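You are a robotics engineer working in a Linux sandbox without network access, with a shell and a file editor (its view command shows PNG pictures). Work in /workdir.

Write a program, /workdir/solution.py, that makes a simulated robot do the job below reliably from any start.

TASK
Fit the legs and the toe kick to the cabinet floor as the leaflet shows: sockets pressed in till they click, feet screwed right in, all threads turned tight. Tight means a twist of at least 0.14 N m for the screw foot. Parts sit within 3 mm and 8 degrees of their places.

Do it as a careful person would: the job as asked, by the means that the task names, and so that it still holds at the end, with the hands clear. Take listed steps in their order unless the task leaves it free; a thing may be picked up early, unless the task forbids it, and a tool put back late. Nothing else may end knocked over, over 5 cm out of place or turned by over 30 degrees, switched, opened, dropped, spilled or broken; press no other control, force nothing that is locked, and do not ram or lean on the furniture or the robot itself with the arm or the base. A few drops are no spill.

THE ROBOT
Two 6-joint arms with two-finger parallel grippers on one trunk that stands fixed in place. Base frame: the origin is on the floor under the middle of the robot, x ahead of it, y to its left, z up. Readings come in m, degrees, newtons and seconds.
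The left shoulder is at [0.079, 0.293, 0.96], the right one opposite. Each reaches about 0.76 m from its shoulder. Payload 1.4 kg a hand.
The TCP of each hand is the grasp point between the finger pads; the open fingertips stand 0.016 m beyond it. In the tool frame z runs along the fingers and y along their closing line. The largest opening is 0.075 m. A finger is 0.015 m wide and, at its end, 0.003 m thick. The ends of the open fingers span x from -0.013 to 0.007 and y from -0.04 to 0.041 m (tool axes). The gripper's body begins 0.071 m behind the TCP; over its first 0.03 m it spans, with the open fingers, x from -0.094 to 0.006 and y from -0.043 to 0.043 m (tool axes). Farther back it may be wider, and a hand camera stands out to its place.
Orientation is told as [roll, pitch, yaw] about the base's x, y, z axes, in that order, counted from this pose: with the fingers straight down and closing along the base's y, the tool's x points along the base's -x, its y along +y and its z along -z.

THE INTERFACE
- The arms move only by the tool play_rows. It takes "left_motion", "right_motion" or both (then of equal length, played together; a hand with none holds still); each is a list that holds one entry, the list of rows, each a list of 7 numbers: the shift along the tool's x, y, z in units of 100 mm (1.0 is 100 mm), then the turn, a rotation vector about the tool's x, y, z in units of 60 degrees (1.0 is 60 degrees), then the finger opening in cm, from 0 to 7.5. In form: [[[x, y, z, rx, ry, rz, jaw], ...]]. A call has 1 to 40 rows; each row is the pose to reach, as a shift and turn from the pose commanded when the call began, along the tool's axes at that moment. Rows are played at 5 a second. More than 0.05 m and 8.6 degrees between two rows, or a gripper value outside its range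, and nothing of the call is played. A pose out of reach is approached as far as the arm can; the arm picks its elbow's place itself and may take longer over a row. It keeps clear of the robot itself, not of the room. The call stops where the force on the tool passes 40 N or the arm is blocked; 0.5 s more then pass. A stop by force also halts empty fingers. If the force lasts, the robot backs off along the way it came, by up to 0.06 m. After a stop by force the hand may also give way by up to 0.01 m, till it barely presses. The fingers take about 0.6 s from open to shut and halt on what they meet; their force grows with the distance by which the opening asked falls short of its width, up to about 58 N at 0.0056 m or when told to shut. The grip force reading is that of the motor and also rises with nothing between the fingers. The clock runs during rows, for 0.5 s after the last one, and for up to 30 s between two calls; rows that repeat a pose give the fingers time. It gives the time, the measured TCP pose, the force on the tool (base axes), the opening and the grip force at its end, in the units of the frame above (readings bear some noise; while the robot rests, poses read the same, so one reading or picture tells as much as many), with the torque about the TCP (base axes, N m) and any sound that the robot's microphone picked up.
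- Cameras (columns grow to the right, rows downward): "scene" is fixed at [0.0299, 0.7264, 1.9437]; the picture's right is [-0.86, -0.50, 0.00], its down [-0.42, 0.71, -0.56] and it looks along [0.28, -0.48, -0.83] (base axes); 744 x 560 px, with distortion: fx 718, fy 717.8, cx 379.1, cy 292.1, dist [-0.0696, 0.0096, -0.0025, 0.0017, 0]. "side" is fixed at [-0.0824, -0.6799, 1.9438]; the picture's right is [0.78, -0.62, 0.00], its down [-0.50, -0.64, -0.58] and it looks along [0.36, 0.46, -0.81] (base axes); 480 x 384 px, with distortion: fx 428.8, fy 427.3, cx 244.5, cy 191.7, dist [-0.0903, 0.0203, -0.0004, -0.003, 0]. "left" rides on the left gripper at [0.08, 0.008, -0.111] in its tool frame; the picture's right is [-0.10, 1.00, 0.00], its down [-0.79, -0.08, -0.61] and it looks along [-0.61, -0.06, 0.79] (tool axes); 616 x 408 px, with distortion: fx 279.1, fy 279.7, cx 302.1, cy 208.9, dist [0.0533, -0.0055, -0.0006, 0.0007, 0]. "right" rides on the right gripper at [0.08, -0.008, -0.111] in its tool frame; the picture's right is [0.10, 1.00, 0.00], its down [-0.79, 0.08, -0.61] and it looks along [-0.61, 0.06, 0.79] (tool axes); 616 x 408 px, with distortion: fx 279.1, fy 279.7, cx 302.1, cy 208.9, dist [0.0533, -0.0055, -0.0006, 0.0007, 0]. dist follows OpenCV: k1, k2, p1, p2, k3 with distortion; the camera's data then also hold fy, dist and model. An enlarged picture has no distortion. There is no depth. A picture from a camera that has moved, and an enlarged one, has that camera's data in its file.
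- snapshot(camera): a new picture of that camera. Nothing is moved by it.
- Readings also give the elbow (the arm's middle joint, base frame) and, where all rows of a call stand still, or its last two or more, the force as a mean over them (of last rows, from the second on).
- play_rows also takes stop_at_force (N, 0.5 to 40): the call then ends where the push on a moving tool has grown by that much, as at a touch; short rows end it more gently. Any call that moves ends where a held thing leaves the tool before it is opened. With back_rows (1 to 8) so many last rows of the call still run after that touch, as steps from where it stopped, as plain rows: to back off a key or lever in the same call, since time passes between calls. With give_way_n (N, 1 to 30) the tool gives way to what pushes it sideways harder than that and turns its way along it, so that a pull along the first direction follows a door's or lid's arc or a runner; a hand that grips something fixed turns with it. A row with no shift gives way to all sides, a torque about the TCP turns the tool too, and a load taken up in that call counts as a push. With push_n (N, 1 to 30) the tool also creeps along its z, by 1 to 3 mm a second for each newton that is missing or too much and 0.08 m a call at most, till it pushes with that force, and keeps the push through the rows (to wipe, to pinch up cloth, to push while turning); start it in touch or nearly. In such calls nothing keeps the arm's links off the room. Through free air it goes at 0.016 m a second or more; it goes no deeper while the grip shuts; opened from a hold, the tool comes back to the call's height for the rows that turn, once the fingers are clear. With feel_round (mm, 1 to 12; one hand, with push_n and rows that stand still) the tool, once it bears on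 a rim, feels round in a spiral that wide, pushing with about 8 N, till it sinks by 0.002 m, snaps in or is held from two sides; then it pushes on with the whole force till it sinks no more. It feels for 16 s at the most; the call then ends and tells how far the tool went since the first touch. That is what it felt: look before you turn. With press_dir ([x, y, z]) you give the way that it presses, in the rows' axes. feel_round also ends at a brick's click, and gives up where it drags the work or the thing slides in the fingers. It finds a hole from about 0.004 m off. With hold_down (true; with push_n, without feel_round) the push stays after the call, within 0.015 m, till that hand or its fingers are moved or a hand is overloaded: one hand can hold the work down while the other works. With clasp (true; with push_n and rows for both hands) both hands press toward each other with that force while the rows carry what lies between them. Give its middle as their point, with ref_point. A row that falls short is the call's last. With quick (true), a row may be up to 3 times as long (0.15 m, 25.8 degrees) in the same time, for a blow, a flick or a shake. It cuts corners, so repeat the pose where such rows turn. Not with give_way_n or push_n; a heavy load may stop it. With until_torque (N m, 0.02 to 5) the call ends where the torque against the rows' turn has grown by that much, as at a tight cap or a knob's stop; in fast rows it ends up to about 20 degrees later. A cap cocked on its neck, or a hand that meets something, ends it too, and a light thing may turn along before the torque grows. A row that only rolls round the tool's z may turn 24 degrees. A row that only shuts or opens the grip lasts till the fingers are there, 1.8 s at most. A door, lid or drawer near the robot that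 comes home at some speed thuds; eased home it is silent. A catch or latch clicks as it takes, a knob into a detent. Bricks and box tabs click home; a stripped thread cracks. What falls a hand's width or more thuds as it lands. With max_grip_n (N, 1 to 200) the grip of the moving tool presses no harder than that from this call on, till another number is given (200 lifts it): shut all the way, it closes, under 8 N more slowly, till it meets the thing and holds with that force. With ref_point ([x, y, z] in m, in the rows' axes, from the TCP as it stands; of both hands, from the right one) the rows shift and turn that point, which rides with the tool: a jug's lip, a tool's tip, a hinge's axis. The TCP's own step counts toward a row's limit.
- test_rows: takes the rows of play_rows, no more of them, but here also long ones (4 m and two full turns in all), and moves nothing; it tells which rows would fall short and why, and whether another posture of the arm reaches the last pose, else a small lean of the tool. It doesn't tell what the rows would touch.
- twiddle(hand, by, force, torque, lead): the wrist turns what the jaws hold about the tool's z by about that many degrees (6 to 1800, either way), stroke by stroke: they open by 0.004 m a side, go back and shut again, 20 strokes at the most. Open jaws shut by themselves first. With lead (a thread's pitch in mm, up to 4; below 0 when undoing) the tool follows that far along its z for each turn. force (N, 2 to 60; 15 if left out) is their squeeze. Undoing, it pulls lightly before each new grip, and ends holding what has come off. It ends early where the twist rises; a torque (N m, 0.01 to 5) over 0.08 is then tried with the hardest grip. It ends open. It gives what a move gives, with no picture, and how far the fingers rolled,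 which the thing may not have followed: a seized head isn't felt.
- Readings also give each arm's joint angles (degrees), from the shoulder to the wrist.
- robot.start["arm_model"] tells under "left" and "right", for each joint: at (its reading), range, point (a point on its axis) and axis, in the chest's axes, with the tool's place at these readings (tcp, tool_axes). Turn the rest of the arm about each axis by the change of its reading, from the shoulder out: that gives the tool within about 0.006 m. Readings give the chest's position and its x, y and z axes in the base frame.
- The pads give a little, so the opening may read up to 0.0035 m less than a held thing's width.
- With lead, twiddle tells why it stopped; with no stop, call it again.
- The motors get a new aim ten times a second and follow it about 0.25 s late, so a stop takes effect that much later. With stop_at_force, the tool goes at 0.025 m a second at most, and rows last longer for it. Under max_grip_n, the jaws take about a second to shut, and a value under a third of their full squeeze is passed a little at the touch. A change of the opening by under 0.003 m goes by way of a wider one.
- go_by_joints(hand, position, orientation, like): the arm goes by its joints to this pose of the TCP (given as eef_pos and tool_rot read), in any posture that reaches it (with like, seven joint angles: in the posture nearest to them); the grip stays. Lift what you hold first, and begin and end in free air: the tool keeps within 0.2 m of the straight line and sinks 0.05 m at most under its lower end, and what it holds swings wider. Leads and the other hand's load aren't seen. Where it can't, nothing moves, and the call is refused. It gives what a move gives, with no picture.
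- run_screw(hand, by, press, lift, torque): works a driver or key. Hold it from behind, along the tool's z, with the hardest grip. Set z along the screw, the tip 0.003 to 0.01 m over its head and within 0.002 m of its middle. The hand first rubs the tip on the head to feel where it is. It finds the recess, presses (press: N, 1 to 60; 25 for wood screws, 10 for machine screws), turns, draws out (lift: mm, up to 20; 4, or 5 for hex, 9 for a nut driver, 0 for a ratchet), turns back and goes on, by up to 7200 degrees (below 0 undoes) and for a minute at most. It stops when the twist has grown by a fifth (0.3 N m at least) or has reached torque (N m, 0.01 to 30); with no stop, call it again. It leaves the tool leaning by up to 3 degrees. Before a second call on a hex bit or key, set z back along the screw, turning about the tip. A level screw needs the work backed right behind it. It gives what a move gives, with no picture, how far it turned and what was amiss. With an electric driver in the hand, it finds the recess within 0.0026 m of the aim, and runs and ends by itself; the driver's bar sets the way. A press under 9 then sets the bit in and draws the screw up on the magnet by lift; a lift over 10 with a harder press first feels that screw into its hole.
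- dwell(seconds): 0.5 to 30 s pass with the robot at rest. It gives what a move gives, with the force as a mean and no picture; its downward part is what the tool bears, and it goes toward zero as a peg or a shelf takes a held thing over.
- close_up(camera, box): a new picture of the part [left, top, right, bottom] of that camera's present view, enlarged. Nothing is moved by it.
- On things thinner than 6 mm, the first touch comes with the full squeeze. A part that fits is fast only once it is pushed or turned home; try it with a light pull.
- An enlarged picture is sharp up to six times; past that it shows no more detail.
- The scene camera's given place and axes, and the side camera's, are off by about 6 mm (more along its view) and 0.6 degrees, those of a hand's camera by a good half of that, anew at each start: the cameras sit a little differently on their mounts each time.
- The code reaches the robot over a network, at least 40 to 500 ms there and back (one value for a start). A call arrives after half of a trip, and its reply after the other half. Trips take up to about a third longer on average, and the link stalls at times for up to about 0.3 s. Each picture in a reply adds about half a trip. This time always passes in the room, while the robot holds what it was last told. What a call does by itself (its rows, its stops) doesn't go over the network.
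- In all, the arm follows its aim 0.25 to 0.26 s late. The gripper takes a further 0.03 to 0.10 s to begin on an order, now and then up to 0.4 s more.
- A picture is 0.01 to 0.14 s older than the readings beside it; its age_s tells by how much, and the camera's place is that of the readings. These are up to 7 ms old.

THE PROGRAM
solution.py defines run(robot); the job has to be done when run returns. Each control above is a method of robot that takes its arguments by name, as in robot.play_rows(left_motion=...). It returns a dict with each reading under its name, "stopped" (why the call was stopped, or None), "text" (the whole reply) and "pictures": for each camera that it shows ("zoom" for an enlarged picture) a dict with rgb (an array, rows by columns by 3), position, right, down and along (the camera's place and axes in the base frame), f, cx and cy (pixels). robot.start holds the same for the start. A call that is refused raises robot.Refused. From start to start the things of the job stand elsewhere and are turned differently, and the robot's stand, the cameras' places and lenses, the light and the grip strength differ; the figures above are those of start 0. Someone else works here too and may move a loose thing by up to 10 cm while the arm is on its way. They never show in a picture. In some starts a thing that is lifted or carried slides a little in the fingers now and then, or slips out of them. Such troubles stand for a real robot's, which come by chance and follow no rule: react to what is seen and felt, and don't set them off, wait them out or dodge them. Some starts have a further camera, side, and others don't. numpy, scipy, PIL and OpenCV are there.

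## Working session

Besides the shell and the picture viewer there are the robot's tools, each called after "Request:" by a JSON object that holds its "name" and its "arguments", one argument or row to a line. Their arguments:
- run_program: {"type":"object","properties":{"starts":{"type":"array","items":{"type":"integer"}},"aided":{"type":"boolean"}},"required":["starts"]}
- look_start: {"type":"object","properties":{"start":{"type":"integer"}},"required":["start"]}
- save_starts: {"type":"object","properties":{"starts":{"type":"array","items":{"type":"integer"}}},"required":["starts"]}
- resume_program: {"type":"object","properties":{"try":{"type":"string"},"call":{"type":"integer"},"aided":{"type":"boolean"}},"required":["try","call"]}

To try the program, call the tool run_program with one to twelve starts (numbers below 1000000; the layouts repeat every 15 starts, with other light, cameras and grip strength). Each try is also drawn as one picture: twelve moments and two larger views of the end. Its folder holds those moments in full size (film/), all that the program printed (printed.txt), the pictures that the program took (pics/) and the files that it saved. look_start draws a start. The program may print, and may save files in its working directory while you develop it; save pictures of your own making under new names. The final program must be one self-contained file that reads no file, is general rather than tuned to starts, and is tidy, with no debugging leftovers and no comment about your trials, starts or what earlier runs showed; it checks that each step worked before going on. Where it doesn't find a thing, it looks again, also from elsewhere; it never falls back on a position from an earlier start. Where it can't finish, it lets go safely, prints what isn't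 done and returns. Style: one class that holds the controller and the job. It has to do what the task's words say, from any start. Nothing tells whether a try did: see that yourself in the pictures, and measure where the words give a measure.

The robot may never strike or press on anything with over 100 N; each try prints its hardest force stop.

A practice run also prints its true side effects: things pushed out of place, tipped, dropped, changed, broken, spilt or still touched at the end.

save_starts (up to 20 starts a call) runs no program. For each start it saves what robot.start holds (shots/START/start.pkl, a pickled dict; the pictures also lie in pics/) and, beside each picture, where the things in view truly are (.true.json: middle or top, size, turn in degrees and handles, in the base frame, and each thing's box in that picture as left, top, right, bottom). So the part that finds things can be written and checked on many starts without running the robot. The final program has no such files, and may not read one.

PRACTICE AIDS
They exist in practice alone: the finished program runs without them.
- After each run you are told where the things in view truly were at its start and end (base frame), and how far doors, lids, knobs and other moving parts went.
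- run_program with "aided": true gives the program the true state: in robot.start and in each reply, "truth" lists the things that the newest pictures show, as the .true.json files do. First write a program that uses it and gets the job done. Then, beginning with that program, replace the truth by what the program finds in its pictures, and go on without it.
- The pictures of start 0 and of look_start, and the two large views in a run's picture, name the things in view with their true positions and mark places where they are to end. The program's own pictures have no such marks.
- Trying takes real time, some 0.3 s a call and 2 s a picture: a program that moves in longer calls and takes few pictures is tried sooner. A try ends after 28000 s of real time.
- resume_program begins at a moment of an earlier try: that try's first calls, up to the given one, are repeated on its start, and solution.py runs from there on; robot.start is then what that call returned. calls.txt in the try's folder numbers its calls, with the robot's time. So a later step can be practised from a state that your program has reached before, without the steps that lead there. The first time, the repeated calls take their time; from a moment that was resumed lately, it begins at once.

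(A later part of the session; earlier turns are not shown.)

```bash
cd /workdir; cat src/f_plan.py
```

```text
# -------------------------------------------------------------------------------------------------- planning
# The hand and the arm are balls (x, y, z, radius) that must keep clear of the things and of the robot itself.

def lattice(x, y, z, step):
    sides = (np.linspace(low, high, 1 + int(np.ceil((high - low) / step))) for low, high in (x, y, z))
    return np.array([(*point, 0.0) for point in itertools.product(*sides)]) * MM


FINGER_BALLS = np.vstack([lattice((near, far), (0, thick), (z, z), 30) for z, near, far, thick in (
    (16, -10, 4, 3), (5, -13, 5, 5.5), (-5, -16, 6, 8), (-20, -25, 7, 14), (-35, -35, 7, 20), (-56, -100, 8, 29))])
BODY_BALLS = np.vstack([lattice((-94, 6), (-43, 43), (-101, -62), 40), lattice((-30, 6), (-12, 12), (-62, -62), 18),
                        np.array([(-44, 0, -125, 30), (-44, 0, -166, 40), *((x, 0, -124, 8) for x in (20, 45, 70))]) * MM])
CAMERA_BALLS = lattice((-13, 13), (-13, 13), (-26, 0), 26)
SLAB = np.array([(-0.16, -0.435, 0.79), (0.16, 0.435, 0.86)])

HAND_ROOM = lattice((-100, 95), (-46, 46), (-206, -71), 200)[:, :3]

# A grasp is a yaw and a pitch in the thing's own axes, with the TCP a short or a longer way back from the thing's axis.
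YAWS = np.arange(24) * 15 * DEG
PITCHES = np.r_[-180:-30:10, -30:80:5, 80:180:10] * DEG
BACKS = np.array([5 * MM, 11.5 * MM])
PAD = np.array([-3 * MM, 0, 0])  # the middle of the finger pads in the tool's axes
SPARE = 18 * MM  # how much wider than a thing the fingers open
RISE = 45 * MM  # how far over a place the hand arrives and leaves
NIP_RISE = 25 * MM  # the same where the arm is at full stretch
HOVER = 25 * MM  # how far over its leg a part is aimed
STAGING = 14.0  # the cost of setting a thing down and taking it anew
MOST_SETBACKS, MOST_STEPS = 30, 90
# Looks at the floor's holes: the hand's turn and pitch (degrees), and how far back from the middle and how high it is.
CALIBRATION = ((0, 0, 0.06, 0.20), (-65, 0, 0.05, 0.17), (-30, 22, 0.13, 0.19), (0, 38, 0.16, 0.17), (30, 22, 0.13, 0.19),
               (65, 0, 0.05, 0.17), (10, 8, 0.03, 0.15), (-15, 15, 0.1, 0.22), (20, 30, 0.18, 0.22), (-40, 8, 0.08, 0.2),
               (45, 10, 0.08, 0.2), (0, 25, 0.12, 0.15))


def hand_balls(arm, gap):
    finger = FINGER_BALLS + (0, gap / 2, 0, 0)
    return np.vstack([finger, finger * (1, -1, 1, 1), BODY_BALLS, np.c_[carry(arm.mount, CAMERA_BALLS[:, :3]), np.zeros(8)]])


def load_balls(load):
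    points = load.kind.shape.edges[:, :3]
    points = carry(load.grip, points[np.linspace(0, len(points) - 1, 150).astype(int)])
    return np.c_[points, np.zeros(len(points))]


def robot_shape(arm, joints, links=True):
    """Bodies that take in the robot's slab and an arm's foot, and also its links and its gripper's body."""
    corners = [arm.links.base - 0.1 * UP, arm.links.base, *(arm_points(arm.links, joints) if links else ())]
    ball = 52 * MM * unit(lattice((-1, 1), (-1, 1), (-1, 1), 1)[::2, :3] + 1e-9)
    bodies = [np.array(list(itertools.product(*SLAB.T))), *(np.vstack([a + ball, b + ball]) for a, b in zip(corners, corners[1:]))]
    bodies += [carry(forward(arm.links, joints), HAND_ROOM)] * links
    return SimpleNamespace(solids=[convex(body) for body in bodies]), true_stand(arm, arm.errors)


def from_rod(points, start, end):
    start, way = start[..., None, :], (end - start)[..., None, :]
    share = np.clip(((points - start) * way).sum(-1) / (way * way).sum(-1), 0, 1)
    return np.linalg.norm(points - start - share[..., None] * way, axis=-1)


def own_clearance(arm, joints, balls):
    """How near the balls come to the robot's slab, and to the arm's own foot and upper part."""
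    links, poses = arm.links, forward(arm.links, joints)
    clear = np.full(len(joints), 30 * MM)
    near = poses[:, 0, 3] < SLAB[1, 0] + np.abs(balls[:, :3]).max() + 30 * MM
    points, elbow = carry(poses[near], balls[:, :3]), arm_points(links, joints[near])[0]
    slab = np.linalg.norm(np.maximum(np.maximum(SLAB[0] - points, points - SLAB[1]), 0), axis=-1)
    foot = from_rod(points, links.base - 0.1 * UP, links.base) - 46 * MM
    upper = from_rod(points, links.base + links.shoulder * unit((elbow - links.base) * (1, 1, 0)), elbow) - 43 * MM
    clear[near] = (np.min([slab, foot, upper], 0) - balls[:, 3]).min(1, initial=30 * MM)
    return clear


def clearance(arm, joints, balls, bodies):
    """How near the balls, the wrist and the forearm come to some bodies."""
    elbow, pitch, wrist = (carry(true_stand(arm, arm.errors), point) for point in arm_points(arm.links, joints))
    motor = wrist + 70 * MM * unit(np.cross(wrist - pitch, np.cross(UP, pitch - elbow)))
    links = np.stack([motor, *(pitch + (elbow - pitch) * share for share in (0, 0.2, 0.4, 0.6))], 1)
    points = np.concatenate([carry(true_pose(arm, joints), balls[:, :3]), links], 1)
    radii = np.r_[balls[:, 3], [40 * MM] * 5]
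    thin = radii < 10 * MM
    return np.minimum((distances(points[:, thin], bodies, 38 * MM) - radii[thin]).min(1),
                      (distances(points[:, ~thin], bodies, 70 * MM) - radii[~thin]).min(1))


def pose_costs(arm, poses, gap, bodies, rise=RISE, askew=8 * DEG, margin=(1 * MM, 0.0)):
    """How awkward it is for a hand to come down onto each pose; infinite where it can't, or closes too far askew."""
    costs = np.full(len(poses), np.inf)
    fits = np.nonzero((poses[:, 2, 2] < -0.2) & (np.abs(poses[:, 2, 1]) < np.sin(askew)))[0]
    (joints, room), (raised, more_room) = (joints_for(arm, shift(z=z) @ poses[fits]) for z in (0, rise))
    room = np.minimum(room, more_room)
    fits, joints, raised, room = (column[room > margin[1]] for column in (fits, joints, raised, room))
    if len(fits):
        balls = hand_balls(arm, gap)
        own = np.minimum(own_clearance(arm, joints, balls), own_clearance(arm, raised, balls))
        clear = np.minimum(clearance(arm, joints, balls, bodies), own - 4 * MM)
        cost = (np.maximum(10 * MM - clear, 0) / (2.5 * MM)) ** 2 + (np.maximum(8 * DEG - room, 0) / (4 * DEG)) ** 2
        cost += (np.maximum(25 * MM - own, 0) / (9 * MM)) ** 2
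        cost += 0.5 * joints[:, 5] ** 2 + 2 * joints[:, 4] ** 2 + 2 * (np.pi - lean(poses[fits])) ** 2
        costs[fits] = np.where(clear > margin[0], cost + 10 * (len(arm.sightings) < 5), np.inf)
    return costs


def in_sight(arm, poses, point, bodies):
    """Whether the hand's camera, with the hand at each pose, sees a point past the bodies that don't lie right at it."""
    cameras, seen = (poses @ arm.mount)[:, :3, 3], np.ones(len(poses), bool)
    for shape, pose in bodies:
        if seen.any() and 6 * MM < distances(point[None], [(shape, pose)], 0.15)[0] < 0.15:
            seen &= ~hidden(cameras, point, shape.solids, pose, 4 * MM)
    return seen


def grasp_poses(place, yaw, pitch, back):
    return tool_pose(place, yaw, pitch) @ rigid(place=-PAD - np.multiply.outer(back, UP))


def closes_freely(kind, poses, width):
    """Whether the hand, at these poses in a thing's axes, can close on it without meeting it anywhere else."""
    balls = np.vstack([(FINGER_BALLS + (0, (width + spare) / 2, 0, 0)) * (1, side, 1, 1)
                       for spare in (9 * MM, SPARE) for side in (1, -1)] + [BODY_BALLS])
    clear = distances(carry(poses, balls[:, :3]), [(kind.shape, np.eye(4))]) - balls[:, 3] * (balls[:, 3] < 10 * MM)
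    return clear.min(-1, initial=1) > 3 * MM


@lru_cache(None)
def grasps(name):
    """The grasps of a kind of thing by yaw, pitch and depth, and what speaks against each."""
    kind = KINDS[name]
    yaw, pitch, back = np.meshgrid(YAWS, PITCHES, BACKS, indexing="ij")
    poses = grasp_poses(kind.grip * UP, yaw, pitch, back)
    square_on = np.abs(wrap(yaw, np.pi / 2)) < DEG if name == "socket" else True
    liking = {"tube": 28 * DEG, "clip": 10 * DEG}.get(name, 0.0)
    costs = 3 * (back > BACKS[0]) + 1.5 * (pitch - liking) ** 2 + 6 * (name == "tube") * (np.abs(pitch) < 17 * DEG)
    return poses, np.where(closes_freely(kind, poses, kind.width) & square_on, costs, np.inf)


def grasp_table(arms, kind, pose, bodies, rise=RISE):
    """The costs of all grasps of a thing at a pose, by arm, yaw, pitch and depth."""
    poses, costs = grasps(kind.name)
    usable = np.isfinite(costs)
    table = np.full((len(arms), *costs.shape), np.inf, np.float32)
    for number, arm in enumerate(arms):
        table[number][usable] = pose_costs(arm, pose @ poses[usable], kind.width + SPARE, bodies, rise) + costs[usable] / 2
        fits = np.isfinite(table[number])
        seen = in_sight(arm, shift(z=rise) @ pose @ poses[fits], carry(pose, [kind.middle * UP])[0], bodies)
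        table[number][fits] += np.where(seen, 0, np.inf)
    return table


@lru_cache(None)
def nips(name):
    """Ways to get at an upright clip or foot from farther off than by any grasp, in its own axes, and what speaks against
    each: the shut fingertips hook into the clip's ring; the rolled hand pinches the edge of the foot's head."""
    if name == "foot":
        yaw, roll, pitch = np.array(list(itertools.product(YAWS / DEG, (-90, 90), (70, 75)))).T * DEG
        hands = tool_pose((0, 0, 34 * MM), yaw, pitch) @ spin(2, roll) @ rigid(place=-PAD - 33 * MM * UP)
        return SimpleNamespace(poses=hands, costs=6.0 * (pitch < 72 * DEG), gap=34 * MM, back=shift(z=-22 * MM), lift=5 * MM)
    yaw, roll, pitch, inset = np.array(list(itertools.product(YAWS, np.arange(-2, 3) * 45 * DEG, np.arange(25, 66, 5) * DEG,
                                                              np.array([-4, 2, 8]) * MM))).T
    room = (17.7 * MM + inset) * np.tan(np.where(roll == 0, 85, 76) * DEG - pitch)
    hands = tool_pose(np.zeros(3), yaw, pitch) @ spin(2, roll)
    tips = carry(hands, np.vstack([FINGER_BALLS[:4, :3], FINGER_BALLS[:4, :3] * (1, -1, 1)]))
    hands[:, :2, 3] = inset[:, None] * np.c_[np.cos(yaw), np.sin(yaw)] - tips.mean(1)[:, :2]
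    hands[:, 2, 3] = 18 * MM - np.clip(room - 2 * MM, 4 * MM, 8 * MM) - tips[..., 2].min(1)
    costs = np.where(room > 5 * MM, (np.maximum(12 * MM - room, 0) / (2 * MM)) ** 2 + (inset / (4 * MM)) ** 2, np.inf)
    return SimpleNamespace(poses=hands, costs=costs, gap=0.0, back=np.eye(4), lift=0.0)


def best_nip(arms, part, bodies):
    """The best way to draw a part towards an arm, along a free lane, or None."""
    if part.kind.name not in ("clip", "foot") or lean(part.pose) > 10 * DEG:
        return None
    nip, choices = nips(part.kind.name), []
    hands = part.pose @ nip.poses
    for arm in arms:
        costs = nip.costs + pose_costs(arm, hands, nip.gap, bodies, 0, np.pi / 2)
        over = shift(z=NIP_RISE) @ hands @ nip.back
        costs += pose_costs(arm, over, nip.gap, bodies, 0, np.pi / 2) / 2
        costs[~in_sight(arm, over, middle_of(part), bodies)] = np.inf
        best = np.argsort(costs)[:min(np.isfinite(costs).sum(), 12)]
        inward = unit((carry(arm.stand, [arm.links.base])[0] - part.pose[:3, 3]) * (1, 1, 0))
        for turn, length in itertools.product(np.arange(-45, 46, 15) * DEG, (35 * MM, 50 * MM, 70 * MM)) if len(best) else ():
            lane = rigid(place=np.outer((0.5, 1), about(2, turn) @ inward * length))
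            free = distances(carry(lane @ part.pose, part.kind.shape.edges[:, :3] + 5 * MM * UP), [body for body in bodies if body[0] is not BENCH]).min()
            if free > 4 * MM:
                total = costs[best] + sum(pose_costs(arm, step @ hands[best] @ nip.back, nip.gap, bodies, NIP_RISE, np.pi / 2) for step in lane) / 2
                total += (70 * MM - length * np.cos(turn)) / (3 * MM) + (30 * MM - free) / (3 * MM)
                choices.append(SimpleNamespace(cost=total.min(), arm=arm, part=part, hand=hands[best[total.argmin()]], way=lane[1, :3, 3]))
    return min((choice for choice in choices if np.isfinite(choice.cost)), key=lambda choice: choice.cost, default=None)


def blindness(grasp):
    """What speaks against a grasp for fitting: from a hand that leans far, the camera hardly sees the leg below."""
    return np.maximum(np.arcsin(-grasp[..., 2, 0].clip(-1, 1)) - 42 * DEG, 0) / (1.2 * DEG)


def like_turns(kind):
    """Turns about its own axis that leave a thing as it is."""
    return spin(2, YAWS[::len(YAWS) // (kind.turns or len(YAWS))])


def folded(kind, table):
    """A table for a thing that may take any of its like turns; it is shorter by the yaws that are then the same."""
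    return table.reshape(len(table), len(like_turns(kind)), -1, *table.shape[2:]).min(1)


def staging_costs(direct, tables, risks):
    """Given the cost of going straight to a goal from each grasp, and the tables of some resting poses, the least cost
    onward from each grasp, and from each of the resting poses."""
    held, resting_costs = direct, np.zeros(len(tables))
    for _ in range(3):
        resting_costs = (tables + held).min((1, 2, 3, 4)) + STAGING + risks
        held = np.minimum(direct, (tables + resting_costs[:, None, None, None, None]).min(0))
    return held, resting_costs


def way_up(arm, joints, height, outward):
    """Joint angles along a line that takes the hand higher. It draws in where the arm would be too short, and moves
    out by a share of the height where the hand is near the arm's foot."""
    links = arm.links
    offset = arm_points(links, joints)[1] - links.base
    height = np.clip(0.38 - offset[2], 0, height)
    heights = np.linspace(0, height, 1 + int(np.ceil(height / 0.04)))[1:, None]
    out, up = np.hypot(*offset[:2]), offset[2] + heights
    span = links.upper + links.fore - (15 * MM if outward else 5 * MM) - np.linalg.norm(hand_offset(arm.errors)) / 2
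    longest = np.sqrt(span ** 2 - up ** 2) + links.shoulder
    wanted = np.clip(out, np.minimum(out + outward * heights, 0.28), longest)
    raised = backward(links, rigid(place=(wanted / out - 1) * offset * (1, 1, 0) + heights * UP) @ forward(links, joints))[0]
    return np.vstack([joints, np.clip(raised, links.limits[:, 0] + DEG, links.limits[:, 1] - DEG)])


def through(corners, step=2 * DEG):
    """Joint angles along straight lines through the corners."""
    return np.vstack([corners[0], *(np.linspace(a, b, 2 + int(np.abs(b - a).max() / step))[1:] for a, b in zip(corners, corners[1:]))])


def find_route(arm, start, end, balls, bodies):
    """The stretches (corners in joint space) of a way that keeps well clear of everything, or as clear as may be; else None."""
    lifts = [(0, 0), *itertools.product((0.03, 0.06, 0.1, 0.15, 0.2), (0, 1))]
    ups, downs = ([(lift[0], way_up(arm, joints, *lift)) for lift in lifts] for joints in (start, end))
    routes = []
    for (a, up), (b, down) in itertools.product(ups, downs):
        routes.append((a + b + 0.3 * abs(a - b), [up, [up[-1], down[-1]], down[::-1]]))
        for share in (0.5, 0.0, 1.0) if a == b > 0.09 else ():
            hub = start + (end - start) * share
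            hub[1:5] = np.array([5, 90, 70, 0]) * DEG
            routes.append((1 + a, [up, [up[-1], hub, down[-1]], down[::-1]]))
    best, least = None, 18 * MM
    for _, stretches in sorted(routes, key=lambda route: route[0]):
        path = np.vstack([through(stretch) for stretch in stretches])
        clear = np.minimum(clearance(arm, path, balls, bodies), own_clearance(arm, path, balls) + 12 * MM)
        poses = forward(arm.links, path)
        wanted = np.minimum(np.minimum(*(clear[n] - 2 * MM + 0.25 * apart(poses, poses[n]) for n in (0, -1))), 26 * MM)
        lack = (wanted - clear).max()
        if lack < least and clear.min() > min(clear[0], clear[-1], 12 * MM) - 4 * MM:
            best, least = [stretch for stretch in stretches if len(stretch) > 1], lack - 1 * MM
            if lack <= 0:
                break
    return best


def staging_spots(bodies, grounds, reserved, count=16):
    """Free, even places on the bench, the holders and the floor, well apart, none near the reserved ones."""
    places = np.mgrid[-0.15:0.26:0.015, -0.465:0.47:0.015, 0:1].reshape(3, -1).T
    places[:, 2] = ground_height(places, grounds)
    ring = np.c_[disc(72, 12) * MM, np.zeros(12)]
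    even = (ground_height((places[:, None] + ring).reshape(-1, 3), grounds).reshape(-1, 12) == places[:, 2:]).all(1)
    standing = [(shape, pose) for shape, pose in bodies if all(shape is not ground for ground in (BENCH, FLOOR, HOLDER))]
    free = np.where(even, distances(places + 12 * MM * UP, standing, 0.09), 0)
    pockets = [(pocket, 45 * MM) for shape, pose in grounds if shape is HOLDER for pocket in carry(pose, POCKETS)]
    for place, reach in (*reserved, *pockets):
        free[np.linalg.norm(places[:, :2] - place[:2], axis=1) < reach] = 0
    spots = []
    while len(spots) < count and free.max() > 42 * MM:
        spots.append(places[(free - 0.02 * np.linalg.norm(places, axis=1) * (free > 0)).argmax()])
        free[np.linalg.norm(places - spots[-1], axis=1) < 75 * MM] = 0
    return spots
```

```bash
cd /workdir; cat src/j_control.py
```

```text
class CabinetFitter:
    """The controller of both arms, and the job. A step that goes wrong raises RuntimeError."""

    def __init__(self, robot):
        self.robot = robot
        self.reading = robot.start
        self.clicked = False
        self.lenses = {name: make_view(picture) for name, picture in robot.start["pictures"].items()}
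        self.stands = {name: shift(z=-BENCH_HEIGHT) @ lens.pose for name, lens in self.lenses.items() if name not in HANDS}
        self.arms = [self.make_arm(hand) for hand in HANDS]
        self.fixtures = {"bench": (BENCH, np.eye(4))}
        self.loose = []
        self.fitted = {}  # by the kind's name and the leg
        self.tight = set()
        self.kick_hung, self.hangings = False, 0
        self.doubts = []  # places where a close look didn't find what a survey had
        self.floor_seen = None
        self.framed = self.ready = self.surveyed = False
        self.setbacks = 0
        self.random = np.random.default_rng(0)

    # ------------------------------------------------------------------------------------------ controller

    def make_arm(self, hand):
        """aim is where the joints should be, trail how far they stay behind an order, sent the last order."""
        links = arm_links(self.reading["arm_model"][hand], np.array(self.reading["chest position"]))
        read = self.read_pose(hand)
        joints = backward(links, read)[0]
        return SimpleNamespace(
            name=hand, links=links, stand=shift(z=-BENCH_HEIGHT), errors=np.zeros_like(ERROR_SPREAD), sightings=[],
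            mount=inverse(read) @ self.lenses[hand].pose, joints=joints, aim=joints, sent=joints, trail=np.zeros(6),
            play=np.zeros(6), gap=OPEN, load=None, park=joints)

    def read_pose(self, hand):
        axes = Rotation.from_euler("xyz", self.reading[f"{hand}_tool_rot"], degrees=True).as_matrix()
        return rigid(axes @ FINGERS_DOWN, self.reading[f"{hand}_eef_pos"])

    def note_joints(self, arm, joints):
        arm.play = np.clip(arm.play + (joints - arm.joints) / (0.15 * DEG), -1, 1)
        arm.joints = joints

    def call(self, control, **arguments):
        """Calls a control that moves; tells why it stopped or fell short, or None."""
        self.reading = getattr(self.robot, control)(**arguments)
        self.clicked |= "snap" in str(self.reading.get("heard"))
        for arm in self.arms:
            self.note_joints(arm, backward(arm.links, self.read_pose(arm.name))[0])
        return self.reading["stopped"] or next((key for key in self.reading if "out of reach" in key), None)

    def pose(self, arm):
        return true_pose(arm, arm.joints, arm.play)

    def load_pose(self, arm):
        return self.pose(arm) @ arm.load.grip

    def width(self, arm):
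        return self.reading[f"{arm.name}_finger_gap"]

    def row_lengths(self, arm, path):
        """The steps of a path of joint angles as shares of what one row may take."""
        poses = forward(arm.links, path)
        steps = to_twist(inverse(poses[:-1]) @ poses[1:])
        return np.max([np.linalg.norm(steps[:, :3], axis=1) / (45 * MM), np.linalg.norm(steps[:, 3:], axis=1) / (7.8 * DEG),
                       np.abs(np.diff(path, axis=0)).max(1) / (12 * DEG)], 0)

    def play(self, arm, path, **options):
        """Plays a path of joint angles, one row each, in as few calls as may be. Tells why it stopped, or None."""
        corners = np.vstack([arm.sent, np.clip(path + arm.trail, *(arm.links.limits + (0.3 * DEG, -0.3 * DEG)).T)])
        parts = np.ceil(self.row_lengths(arm, corners) / (2.9 if options.get("quick") else 1.04) + 1e-6).astype(int)
        orders = np.vstack([np.linspace(a, b, count + 1)[1:] for a, b, count in zip(corners, corners[1:], parts)])
        for part in np.split(orders, range(40, len(orders), 40)):
            twists = to_twist(inverse(forward(arm.links, arm.sent)) @ forward(arm.links, part))
            rows = np.c_[twists[:, :3] * 10, twists[:, 3:] / (60 * DEG), np.full(len(part), arm.gap * 100)]
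            start = arm.sent
            for joints in part:
                moved = np.abs(joints - start) > 1.5 * DEG
                arm.play, start = np.where(moved, np.sign(joints - start), arm.play), np.where(moved, joints, start)
            arm.joints = np.where(start == arm.sent, arm.joints, start - arm.play * DEG)
            stopped = self.call("play_rows", **{f"{arm.name}_motion": [rows.round(6).tolist()]}, **options)
            arm.aim, arm.sent = part[-1] - arm.trail, part[-1]
            if stopped:
                arm.aim, arm.sent, arm.trail = arm.joints, arm.joints, np.zeros(6)
                return stopped
        return None

    def follow(self, arm, path, **options):
        """Plays a path that nothing should stop, and comes to rest."""
        stopped = self.play(arm, np.vstack([path, path[-1]]), **options)
        if stopped:
            raise RuntimeError(f"the {arm.name} arm was stopped: {stopped}")

    def rows_along(self, arm, corners, speed=1.0):
        """Joint angles, a row apart, along straight lines in joint space through the corners."""
        fine = through(corners, DEG)
        cost = np.r_[0, np.cumsum(self.row_lengths(arm, fine) / speed + 1e-9)]
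        pace = np.ones(int(np.ceil(cost[-1])) + (cost[-1] > 1))
        pace[[0, -1]] = 0.5
        marks = np.cumsum(pace) / pace.sum() * cost[-1]
        return np.stack([np.interp(marks, cost, column) for column in fine.T], 1)

    def move(self, arm, pose, speed=0.6):
        """Takes the TCP along a straight line to a pose, as far as that lies within reach."""
        start = true_pose(arm, arm.aim)
        line, room = joints_for(arm, blend(start, pose, np.linspace(0, 1, 2 + int(apart(start, pose) / (5 * MM)))))
        within = np.logical_and.accumulate(room > min(room[0], 0) - 2 * DEG)
        self.follow(arm, self.rows_along(arm, [arm.aim, *line[within]], speed))

    def travel(self, arm, joints, blind=False):
        """Takes an arm round everything to some joint angles; blind, also round things that aren't known yet."""
        for other in self.arms:
            if other is not arm and not np.array_equal(joints, arm.park):
                self.park(other, blind)
        balls = hand_balls(arm, self.width(arm) if arm.load else max(self.width(arm), arm.gap))
        balls = np.vstack([balls, load_balls(arm.load)]) if arm.load else balls
        route = find_route(arm, arm.aim, joints, balls, self.bodies() + [(BENCH, shift(z=0.1))] * blind)
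        if route is None:
            raise RuntimeError(f"there is no clear way for the {arm.name} arm")
        arm.trail = self.leaning(arm, UP * (KICK_WEIGHT if arm.load and arm.load.kind.large else 0), self.pose(arm)[:3, 3])
        self.follow(arm, np.vstack([self.rows_along(arm, stretch, 0.8 if arm.load else 1.0) for stretch in route]))

    def choose_parks(self, middle):
        """Picks for each arm a posture beside the robot in which it hides little of the bench from the fixed cameras."""
        points = lattice((-200, 300), (-500, 500), (30, 30), 50)[:, :3]
        weights = np.where((np.abs(points[:, :2]) < 0.21).all(1), 4, 1) / len(points)
        for arm in self.arms:
            parks = [np.array([np.sign(arm.links.base[1]) * swivel, -12, 112, 70, 0, 0]) * DEG for swivel in (62, 85, 110, 135)]
            costs = [sum(weights @ hidden(points + middle, camera[:3, 3], shape.solids, pose) for camera in self.stands.values())
                     for shape, pose in (robot_shape(arm, joints) for joints in parks)]
            arm.park = parks[np.argmin(costs + 0.03 * np.arange(4) + self.random.uniform(0, 0.1 * self.setbacks, 4))]

    def parked(self, arm):
        return np.abs(arm.aim - arm.park).max() < 3 * DEG

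    def park(self, arm, blind=False):
        if not self.parked(arm):
            self.travel(arm, arm.park, blind)

    def renew_order(self, arm):
        """Orders the present aim outright: rows count from the last order, which a stop leaves uncertain."""
        pose = forward(arm.links, arm.aim)
        angles = Rotation.from_matrix(pose[:3, :3] @ FINGERS_DOWN).as_euler("xyz", degrees=True)
        self.call("go_by_joints", hand=arm.name, position=pose[:3, 3].tolist(), orientation=angles.tolist(),
                  like=list(self.reading[f"{arm.name}_joint angles"]))
        arm.sent, arm.trail = arm.aim, np.zeros(6)

    def trim(self, arm, share=1.0):
        """Takes up how far the joints stand from their aim in free air, for the next orders."""
        arm.trail = arm.trail + share * (arm.aim - arm.joints)

    def settle(self, arm, within, tries=2):
        """Works off the joints' friction until the TCP stands where it is aimed. Tells how far off it stays."""
        for _ in range(tries):
            if apart(self.pose(arm), true_pose(arm, arm.aim)) > within:
                self.trim(arm, 0.8)
                self.play(arm, arm.aim[None])
        return apart(self.pose(arm), true_pose(arm, arm.aim))

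    def leaning(self, arm, force, point, torque=(0.0, 0.0, 0.0)):
        """How far the joints' aim has to lie ahead of them so that the hand bears on a point with this force."""
        lever = point - self.pose(arm)[:3, 3]
        load = np.r_[force @ arm.stand[:3, :3], (torque + np.cross(lever, force)) @ arm.stand[:3, :3]]
        return load @ jacobian(arm.links, arm.joints) / STIFFNESS

    def set_gap(self, arm, gap, **options):
        arm.gap = min(gap, OPEN)
        self.play(arm, (arm.sent - arm.trail)[None], **options)

    # --------------------------------------------------------------------------------------------- cameras

    def camera_pose(self, name):
        if name in self.stands:
            return self.stands[name]
        arm = self.arms[HANDS.index(name)]
        return self.pose(arm) @ arm.mount @ from_twist(arm.errors[MOUNT])

    def photo(self, name, points=None, margin=0.15):
        """A picture with the best known pose of its camera; enlarged about the points where some are given."""
        lens = self.lenses[name]
        if points is None:
            picture = self.robot.snapshot(camera=name)["pictures"][name]
        else:
            pixels = np.clip(project(lens, points, self.camera_pose(name)), 0, lens.size - 1)
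            share = np.clip(((pixels.max(0) - pixels.min(0)) / lens.size).max() * (1 + 2 * margin), 1 / 6, 1)
            half = lens.size * share / 2
            middle = np.clip((pixels.max(0) + pixels.min(0)) / 2, half, lens.size - half)
            window = [int(round(value)) for value in (*(middle - half), *(middle + half))]
            picture = self.robot.close_up(camera=name, box=window)["pictures"]["zoom"]
        view = make_view(picture)
        view.name = name
        if name in HANDS:
            arm = self.arms[HANDS.index(name)]
            self.note_joints(arm, backward(arm.links, view.pose @ inverse(arm.mount))[0])
        view.pose, view.screens = self.camera_pose(name), self.camera_screens(name)
        return view

    def camera_screens(self, name):
        """What stands in a camera's way, other than the things of the job."""
        screens = [self.fixtures["leaflet"]] if "leaflet" in self.fixtures else []
        for arm in self.arms:
            screens += [robot_shape(arm, arm.joints, arm.name != name), *gripper_screens(self.pose(arm), self.width(arm))]
        return screens

    def find_floor(self):
        """Finds the cabinet floor by its holes in the fixed cameras, and refers all cameras and arms to it."""
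        found = {}
        for name in self.stands:
            for tiles in ([None], [carry(shift(0.25, y), TILE) for y in (-0.3, 0.0, 0.3)]):
                views = [self.photo(name, tile, 0) for tile in tiles]
                spots = np.vstack([on_plane(view.pose, rays(view, dark_spots(view, view.focal[0] * 9 * MM)), FLOOR_TOP)
                                   for view in views])
                floor = match_pattern(spots[np.hypot(spots[:, 0], spots[:, 1]) < 0.9])
                if floor is not None:
                    found[name] = floor
                    break
        stands, floors = {}, list(found.values())
        for name in list(self.stands) if found else ():
            given = self.stands[name]
            self.stands[name] = inverse(found.get(name, floors[0])) @ given
            view = self.photo(name, HOLES, 0.3)
            width = view.focal[0] * 8 * MM / np.linalg.norm(view.pose[:3, 3])
            fit = pose_from_holes(view, dark_spots(view, width), view.pose, np.r_[[12 * MM] * 3, [1 * DEG] * 3], 2 * width)
            self.stands[name] = given
            if fit and fit.count >= 6:
                stands[name] = fit.pose
        if not stands:
            raise RuntimeError("the cabinet floor wasn't found")
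        self.stands, self.framed = stands, True
        for arm in self.arms:
            arm.stand = inverse(blend(floors[0], floors[-1], 0.5)) @ arm.stand

    def learn(self, arm, fit):
        """Adds a measured pose of the hand's camera to what is known of the arm's errors."""
        slack = np.diag(np.r_[[0.35 * MM] * 3, [0.07 * DEG] * 3] ** 2)
        weight = np.linalg.cholesky(np.linalg.inv(fit.covariance + slack)).T
        arm.sightings.append((arm.joints, arm.play, inverse(fit.pose), weight))
        joints, play, seen, weights = (np.array(column) for column in zip(*arm.sightings))

        def misses(scaled):
            errors = scaled * ERROR_SPREAD
            cameras = true_pose(arm, joints, play, errors) @ arm.mount @ from_twist(errors[MOUNT])
            return np.r_[(weights @ to_twist(seen @ cameras)[..., None]).ravel(), scaled]

        arm.errors = least_squares(misses, arm.errors / ERROR_SPREAD, loss="soft_l1", f_scale=2.0, max_nfev=12).x * ERROR_SPREAD

    def sight_holes(self, arm):
        """Measures the pose of a hand's camera by the floor's holes, if it sees enough of them."""
        view = self.photo(arm.name)
        spots = dark_spots(view, view.focal[0] * 8 * MM / max(view.pose[2, 3] - FLOOR_TOP, 0.1))
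        fit = None
        if len(arm.sightings) > 2:
            fit = pose_from_holes(view, spots, view.pose, np.r_[[5 * MM] * 3, [1 * DEG] * 3], view.focal[0] * 1.5 * DEG)
        if (fit is None or fit.count < 8) and len(spots) >= 8:
            fit = search_holes(view, spots, self.pose(arm))
        if fit and fit.count >= 6:
            self.learn(arm, fit)

    def calibrate(self, arm):
        """Learns an arm's errors from looks at the floor in different postures; more of them where some fail."""
        base = carry(arm.stand, [arm.links.base])[0]
        for number, (turn, pitch, back, height) in enumerate(CALIBRATION):
            if number >= 7 and len(arm.sightings) >= 6:
                break
            yaw = np.arctan2(-base[1], -base[0]) + turn * DEG
            place = np.array([-back * np.cos(yaw), -back * np.sin(yaw), height])
            steps = np.arange(-0.15, 0.25, 0.01)
            poses = tool_pose(place + np.outer(steps, np.r_[unit(base[:2] - place[:2]), 0]), yaw, pitch * DEG)
            costs = pose_costs(arm, poses, OPEN, [(LEAFLET_ROOM, shift(x=-20 * MM) @ self.fixtures["leaflet"][1])], 0)
            if np.isfinite(costs).any():
                try:
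                    self.travel(arm, joints_for(arm, poses[(costs + 25 * np.abs(steps)).argmin()])[0], blind=True)
                except RuntimeError:
                    self.renew_order(arm)
                self.sight_holes(arm)
```

```bash
cd /workdir; cat src/k_survey.py src/l_handle.py
```

```text
    # ---------------------------------------------------------------------------------- what is on the bench

    def things(self, name):
        return [thing for thing in self.loose if thing.kind.name == name]

    def known(self):
        return [*self.loose, *self.fitted.values()]

    def missing(self, name):
        return KINDS[name].count - sum(thing.kind.name == name for thing in self.known())

    def open_legs(self, name):
        return [leg for leg in (FRONT_LEGS if name == "clip" else range(len(LEGS))) if (name, leg) not in self.fitted]

    def screens(self, *without):
        return [(thing.kind.shape, thing.pose) for thing in self.known() if all(thing is not other for other in without)]

    def bodies(self, *without):
        return [*self.fixtures.values(), (FLOOR, np.eye(4)), *self.screens(*without)]

    def grounds(self):
        return [(FLOOR, np.eye(4)), *((HOLDER, holder.pose) for holder in self.things("holder"))]

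    def forget(self, thing):
        self.loose = [other for other in self.loose if other is not thing]

    def find_leaflet(self):
        views = [self.photo(name, carry(shift(0.3), TILE), 0) for name in self.stands]
        fit = search_views(views, KINDS["leaflet"], (0.2, 0.4, -0.2, 0.2))
        if not fit or fit.score < FOUND - 0.04 * self.setbacks:
            raise RuntimeError("the leaflet wasn't found")
        self.fixtures["leaflet"] = (LEAFLET_ROOM, fit.pose)

    def follow_floor(self):
        """Measures where the floor lies now, and refers everything to that."""
        views = [self.photo(name, FLOOR.corners, 0.25) for name in self.stands]
        fit = fit_shape(views, FLOOR, np.eye(4), resting_spread(np.eye(4), 4 * MM, 0.1 * MM, 1 * DEG, 0, 0.02 * DEG), self.screens())
        if not fit or fit.score < SURE:
            fit = best_of((fit, search_views(views, KINDS["floor"], (-0.15, 0.15, -0.15, 0.15))))
        if not fit or fit.score < LIKELY:
            return
        floor = level(*fit.pose[:2, 3], 0, heading(fit.pose))
        self.floor_seen = floor if self.floor_seen is None else self.floor_seen
        back = self.floor_seen @ inverse(floor)
        if np.abs(carry(back, HOLES) - HOLES).max() > 1 * MM:
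            self.stands = {name: back @ pose for name, pose in self.stands.items()}
            self.fixtures = {name: (shape, back @ pose) for name, (shape, pose) in self.fixtures.items()}
            for arm in self.arms:
                arm.stand = back @ arm.stand
            for thing in self.loose:
                thing.pose = thing.pose if ground_height(thing.pose[None, :3, 3], self.grounds()[:1])[0] else back @ thing.pose

    def refit(self, views, thing, sideways):
        """The fit of a resting thing near where it is thought to be, or None if too little of that place shows."""
        spread = resting_spread(thing.pose, sideways, 2 * MM, (1.5 if thing.kind.large else 5) * DEG,
                                20 * DEG * (thing.kind.name == "tube"))
        fit = fit_shape(views, thing.kind.shape, thing.pose, spread, [*self.grounds()[:1], *self.screens(thing)])
        return fit if fit and shows_enough(fit, thing.kind, 0.6) else None

    def rating(self, views, thing):
        """How well the cameras that should see a thing do show it; the better where two of them agree."""
        scores = {}
        for view in views:
            fit = self.refit([view], thing, 2.5 * MM)
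            if fit:
                scores[view.name] = max(scores.get(view.name, 0), fit.score)
        return np.mean(list(scores.values())) + 0.07 * (len(scores) - 1) if scores else 0.0

    def wanted(self, thing):
        """Whether a thing that seems to be seen is one that is missing."""
        middle = middle_of(thing)
        doubted = sum(np.linalg.norm(middle - place) < 15 * MM for place in self.doubts) > 1
        return self.missing(thing.kind.name) > 0 and not doubted and not overlaps(thing.kind, middle[None], self.known())[0]

    def accept(self, fits, score):
        for fit in sorted(fits, key=lambda one: -one.score):
            if fit.score > score and self.wanted(fit):
                self.loose.append(SimpleNamespace(kind=fit.kind, pose=fit.pose))

    def spot_things(self, views):
        """Looks in the views for what is missing: the large things first, then upright parts, then fallen ones.

        Gives the fits that remain in doubt.
        """
        fits = []
        for names, tilts, least, score in ((LARGE_THINGS, slice(1), FOUND, HINT), (LEG_PARTS, slice(1), HINT, SURE),
                                           (LEG_PARTS, slice(1, None), HINT, CERTAIN)):
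            for view, name in itertools.product(views, names):
                if self.missing(name) and KINDS[name].tilts[tilts]:
                    for fit in search_view(view, KINDS[name], KINDS[name].tilts[tilts], BENCH_AREA, self.grounds(),
                                           self.known(), 3 + 2 * self.missing(name)):
                        if fit.score > least and self.wanted(fit):
                            fit.score = self.rating(views, fit) if len(views) > 1 else fit.score
                            fits.append(fit)
                            self.accept([fit] * (name in LEG_PARTS), CERTAIN + 0.04)
            self.accept(fits, score)
        return sorted(filter(self.wanted, fits), key=lambda fit: -fit.score)

    def look_over(self, place):
        """A picture of a place on the bench from above, by the hand that gets there best; None if neither does."""
        choices = []
        for arm in self.arms:
            base = carry(arm.stand, [arm.links.base])[0]
            turn, pitch, height = np.array(list(itertools.product((0, -25, 25), range(-10, 46, 5), (0.19, 0.22, 0.25)))).T
            poses = tool_pose(height[:, None] * UP, np.arctan2(*(place - base[:2])[::-1]) + turn * DEG, pitch * DEG)
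            cameras = poses @ arm.mount
            sights = cameras[:, :3, :3] @ (0, -0.3, 1)
            poses[:, :2, 3] += place - (cameras[:, :3, 3] - sights * cameras[:, 2:3, 3] / sights[:, 2:])[:, :2]
            costs = pose_costs(arm, poses, OPEN, self.bodies() + [(BENCH, shift(z=0.1))], 0) + np.abs(pitch) / 10 - height * 15
            choices.append((costs.min(), arm, poses[costs.argmin()]))
        cost, arm, pose = min(choices, key=lambda choice: choice[0])
        if np.isinf(cost):
            return None
        self.travel(arm, joints_for(arm, pose)[0], blind=True)
        return self.photo(arm.name)

    def survey(self):
        """Finds every loose thing anew: in the fixed cameras, then with the hands' cameras what those don't show."""
        for arm in self.arms:
            self.park(arm, blind=True)
            self.renew_order(arm)
        self.follow_floor()
        views = [self.photo(name, carry(shift(y=y), TILE), 0) for y in (0.0, 0.34, -0.34) for name in self.stands]
        lost = [thing for thing in self.loose if self.rating(views, thing) < (FOUND if thing.kind.large else LIKELY)]
        for thing in lost:
            self.forget(thing)
        self.check_open_legs(views)
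        hints, looks = self.spot_things(views), []
        for hint, place in [*((hint, middle_of(hint)[:2]) for hint in lost + hints), *((None, place) for place in LOOKOUTS)]:
            needed = self.wanted(hint) if hint else any(map(self.missing, LARGE_THINGS + LEG_PARTS))
            if needed and all(np.linalg.norm(np.subtract(place, other)) > 60 * MM for other in looks):
                looks.append(place)
                view = self.look_over(np.array(place))
                hints += self.spot_things([view] if view else [])
        self.accept(hints, LIKELY)
        self.accept([hint for hint in hints if hint.kind.large], FOUND)
        for kick in self.things("toe kick"):
            self.see_standing(kick)
            self.fixtures.setdefault("stand", (STAND_SHAPE, level(*kick.pose[:2, 3], STAND_TOP, heading(kick.pose))))

    def check_open_legs(self, views):
        """Finds a part that has come to rest on its leg although it wasn't seen home."""
        for name in [name for name in LEG_PARTS if self.open_legs(name)][:1]:
            kind = KINDS[name]
            for leg in self.open_legs(name):
                yaws = YAWS if name == "clip" else YAWS[:1]
                spread = np.r_[np.array([1.5, 1.5, 3]) * MM, np.array([1, 1, 4]) * DEG]
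                fits = [fit_shape(views, kind.shape, level(*LEGS[leg], kind.seat, yaw), spread, self.screens(), 1) for yaw in yaws]
                fit = best_of(fits)
                if fit and fit.score > LIKELY and self.missing(name):
                    self.note_on_leg(SimpleNamespace(kind=kind, pose=fit.pose), leg, 1.5 * MM)

    def note_on_leg(self, part, leg, slack):
        """Counts a part that was seen on its leg as fitted if it is low enough and turned right, else as loose."""
        kind = part.kind
        turned = kind.name == "clip" and abs(heading(part.pose)) > CLIP_SLACK
        if turned or (part.pose[2, 3] > kind.seat + slack and kind.name != "foot"):
            self.loose.append(part)
        else:
            self.fitted[kind.name, leg] = part
            part.pose = level(*(part.pose[:2, 3] if kind.name != "socket" else LEGS[leg]), kind.seat, heading(part.pose))

    # -------------------------------------------------------------------------------------- taking and leaving

    def prospects(self, kind, tilted, fitting, without, reserved):
        """Where a part in the hand may go, with the cost from there on; and the cost onward from each grasp.

        It goes to an open leg if it is for fitting now, or to a free spot from which it is taken anew.
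        """
        bodies, alike = self.bodies(*without), like_turns(kind)
        goals = np.array([level(*LEGS[leg], kind.seat) for leg in self.open_legs(kind.name)])
        goal_costs = 6.0 * (goals[:, 0, 3] < 0)
        direct = np.min([folded(kind, grasp_table(self.arms, kind, goal, bodies, kind.entry - kind.seat + HOVER)) + cost
                         for goal, cost in zip(goals, goal_costs)], 0) + blindness(grasps(kind.name)[0][0])
        reserved = [*reserved, *((leg, 85 * MM) for leg in LEGS), *(((KICK_READY[0, 3], y), 60 * MM) for y in (-0.04, 0.04))]
        rests, tables, risks = [], [], []
        for number, spot in enumerate(staging_spots(self.bodies(), self.grounds(), reserved)):
            for tilt in kind.tilts[:2 if tilted and number < 7 else 1]:
                for yaw in YAWS[::2] if tilt else YAWS[:1]:
                    rest = level(*spot, yaw) @ resting(kind, tilt)
                    if distances(carry(shift(z=12 * MM) @ rest, kind.shape.corners), bodies).min() > 10 * MM:
                        table = grasp_table(self.arms, kind, rest, bodies)
                        for turn in range(1 if tilt and kind.name == "socket" else direct.shape[1]):
                            rests.append(rest @ spin(2, YAWS[turn]))
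                            tables.append(folded(kind, np.roll(table, -turn, 1)))
                            risks.append(6.0 * (kind.name == "tube" and not tilt))
        if not rests:
            raise RuntimeError("there is no free spot on the bench")
        held, rest_costs = staging_costs(direct, np.array(tables), np.array(risks))
        if not fitting:
            goal_costs, rest_costs = goal_costs + np.inf, np.minimum(rest_costs, 10 * STAGING)
            held = (np.array(tables) + rest_costs[:, None, None, None, None]).min(0)
        goals, rests = ((np.array(poses)[:, None] @ alike).reshape(-1, 4, 4) for poses in (goals, rests))
        return SimpleNamespace(held=np.tile(held, (1, len(alike), 1, 1)), goals=goals, rests=rests,
                               goal_costs=np.repeat(goal_costs, len(alike)), rest_costs=np.repeat(rest_costs, len(alike)))

    def rise_for(self, thing):
        """How far a thing has to be lifted to be free."""
        on_leg = np.linalg.norm(LEGS - thing.pose[:2, 3], axis=1).min() < 10 * MM
        return max(RISE, (thing.kind.entry + HOVER - thing.pose[2, 3]) * on_leg)

    def best_grasp(self, thing, prospects, without=(), near=None):
        """The best way to take a part; where an arm is given as near, one that differs little from how that stands."""
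        kind, bodies = thing.kind, self.bodies(thing, *without)
        poses = grasps(kind.name)[0]
        table = grasp_table(self.arms, kind, thing.pose, bodies, self.rise_for(thing)) + prospects.held
        table += self.random.uniform(0, min(self.setbacks, 4), table.shape[:3] + (1,))
        for number, arm in enumerate(self.arms):
            if arm is near:
                table[number] += 1.5 * (3 - np.einsum("ij,...ij", self.pose(arm)[:3, :3], (thing.pose @ poses)[..., :3, :3])) * 4
            elif near or self.parked(arm):
                table[number] += 5 if near else 1
        best = np.unravel_index(table.argmin(), table.shape)
        return SimpleNamespace(cost=table[best], arm=self.arms[best[0]], pose=poses[best[1:]], thing=thing, prospects=prospects)

    def plan(self, parts, fitting, without=(), reserved=()):
        """The best grasp of any of these parts of one kind, or None."""
        tilted = any(lean(part.pose) > 30 * DEG for part in parts)
        prospects = self.prospects(parts[0].kind, tilted, fitting, [*without, *parts[:len(parts) == 1]], reserved)
        best = min((self.best_grasp(part, prospects, without) for part in parts), key=lambda grasp: grasp.cost)
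        return best if np.isfinite(best.cost) else None

    def look_closely(self, arm, thing):
        """Measures a resting thing anew with the camera of the hand that is over it."""
        corners = carry(thing.pose, thing.kind.shape.corners)
        fit = self.refit([self.photo(arm.name, corners, 0.3)], thing, 4 * MM)
        if not fit or fit.score < LIKELY:
            fit = best_of((fit, self.refit([self.photo(arm.name, corners, 1.0)], thing, 10 * MM)))
        if not fit or fit.score < FOUND:
            self.doubts.append(middle_of(thing))
            self.forget(thing)
            raise RuntimeError(f"the {thing.kind.name} isn't where it was seen")
        thing.pose = fit.pose

    def go_over(self, grasp):
        grasp.arm.gap = min(grasp.thing.kind.width + SPARE, OPEN)
        self.travel(grasp.arm, joints_for(grasp.arm, shift(z=self.rise_for(grasp.thing)) @ grasp.thing.pose @ grasp.pose)[0])

    def fetch(self, grasp):
        """Goes to a part, looks at it, and takes it with the grasp that then seems best. Gives the arm, or None
        if the part turns out to lie so that no grasp serves."""
        thing = grasp.thing
        for _ in range(3):
            self.go_over(grasp)
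            arm = grasp.arm
            self.look_closely(arm, thing)
            grasp = self.best_grasp(thing, grasp.prospects, near=arm)
            if np.isinf(grasp.cost):
                return None
            if grasp.arm is arm and np.linalg.norm(to_twist(inverse(self.pose(arm)) @ thing.pose @ grasp.pose)[3:]) < 25 * DEG:
                break
        self.go_over(grasp)
        self.close_on(grasp.arm, thing, thing.pose @ grasp.pose)
        self.move(grasp.arm, shift(z=self.rise_for(thing)) @ thing.pose @ grasp.pose, 0.4)
        self.regard_load(grasp.arm)
        return grasp.arm

    def draw_nearer(self, nip):
        """Draws a part that no grasp reaches towards the arm, by the fingertips."""
        arm, part, how = nip.arm, nip.part, nips(nip.part.kind.name)
        arm.gap, place = how.gap, middle_of(part)
        self.travel(arm, joints_for(arm, shift(z=NIP_RISE) @ nip.hand @ how.back)[0])
        self.look_closely(arm, part)
        hand = rigid(place=middle_of(part) - place) @ nip.hand
        for pose in (shift(z=0.0 if how.gap else 12 * MM) @ hand @ how.back, hand):
            self.trim(arm, 0.7)
            self.move(arm, pose, 0.15)
        self.settle(arm, 1 * MM)
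        self.forget(part)
        self.surveyed = False
        self.set_gap(arm, 0, max_grip_n=10)
        for share in (0.1, 0.3, 0.6, 1):
            end = rigid(place=share * nip.way + how.lift * UP) @ hand
            self.move(arm, end, 0.15)
            self.trim(arm, 0.6)
        self.set_gap(arm, how.gap)
        end = end @ how.back if how.gap else rigid(place=14 * MM * UP - 22 * MM * unit(nip.way)) @ end
        self.move(arm, end, 0.15)
        self.move(arm, shift(z=RISE) @ end, 0.3)

    def close_on(self, arm, thing, hand):
        """Brings the open hand down to a pose at a thing, and grips the thing."""
        self.trim(arm)
        self.move(arm, shift(z=0.7 * RISE) @ hand)
        self.trim(arm, 0.7)
        self.move(arm, hand, 0.35)
        if self.settle(arm, 1.5 * MM) > (12 if thing.kind.large else 7) * MM:
            raise RuntimeError(f"the hand didn't get down to the {thing.kind.name}")
        self.set_gap(arm, 0, max_grip_n=200)
        self.forget(thing)
        if not -4.5 * MM < self.width(arm) - thing.kind.width < 2.5 * MM:
            raise RuntimeError(f"the fingers didn't close on the {thing.kind.name}")
        arm.load = SimpleNamespace(kind=thing.kind, grip=inverse(self.pose(arm)) @ thing.pose, width=self.width(arm), origin=thing.pose)

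    def holds(self, arm):
        return arm.load is not None and abs(self.width(arm) - arm.load.width) < 6 * MM

    def regard_load(self, arm, also=np.zeros((0, 3))):
        """Measures how a part sits in the hand, in a picture that also shows some points. Gives that picture."""
        load = arm.load
        if not self.holds(arm):
            raise RuntimeError(f"the {load.kind.name} has left the hand")
        view = self.photo(arm.name, np.vstack([carry(self.load_pose(arm), load.kind.shape.corners), also]))
        best = None
        for scale in (1, 3):
            fit = fit_shape([view], load.kind.shape, self.load_pose(arm), held_spread(load, scale), self.screens(), 3 * scale)
            best = fit if fit and (not best or fit.score > best.score) else best
            if best and best.score > SURE:
                break
        if best and best.score < FOUND:
            raise RuntimeError(f"the {load.kind.name} isn't seen in the hand")
        if best:
            load.grip = inverse(self.pose(arm)) @ best.pose
        return view

    def load_joints(self, arm, pose):
        """Joint angles that bring the load to a pose."""
        return joints_for(arm, pose @ inverse(arm.load.grip))[0]

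    def bear(self, arm, pose, force):
        """Aims the load at a pose and bears down on it with a force."""
        order = self.load_joints(arm, pose) + self.leaning(arm, -UP * force, pose[:3, 3])
        stopped = self.play(arm, np.array([(arm.aim + order) / 2, order, order]))
        if not self.holds(arm):
            raise RuntimeError(f"the {arm.load.kind.name} has left the hand")
        return stopped

    def release(self, arm, rise):
        """Eases off, opens the fingers and rises."""
        self.play(arm, arm.joints[None])
        hand, arm.load = true_pose(arm, arm.aim), None
        self.set_gap(arm, self.width(arm) + SPARE + 2 * MM)
        self.move(arm, shift(z=rise) @ hand, 0.5)

    def best_place(self, arm, poses, costs, rise):
        """The cost and the pose of the best of some places for the load."""
        usable = np.isfinite(costs)
        costs = costs[usable] + pose_costs(arm, poses[usable] @ inverse(arm.load.grip), arm.load.width + SPARE, self.bodies(), rise, 25 * DEG)
        return (costs.min(), poses[usable][costs.argmin()]) if len(costs) else (np.inf, None)

    def set_down(self, arm, prospects):
        """Sets the load down on the best free spot, or else where it came from."""
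        cost, rest = self.best_place(arm, prospects.rests, np.minimum(prospects.rest_costs, 10 * STAGING), RISE)
        rest, kind = rest if np.isfinite(cost) else arm.load.origin, arm.load.kind
        self.travel(arm, self.load_joints(arm, shift(z=RISE) @ rest))
        self.regard_load(arm)
        self.trim(arm)
        self.move(arm, shift(z=8 * MM) @ rest @ inverse(arm.load.grip), 0.4)
        self.trim(arm, 0.7)
        self.move(arm, shift(z=-1 * MM) @ rest @ inverse(arm.load.grip), 0.06)
        self.bear(arm, shift(z=-3 * MM) @ rest, 2)
        thing = SimpleNamespace(kind=kind, pose=shift(*(self.load_pose(arm) - rest)[:2, 3]) @ rest)
        self.loose.append(thing)
        self.release(arm, RISE)
        self.look_closely(arm, thing)
```

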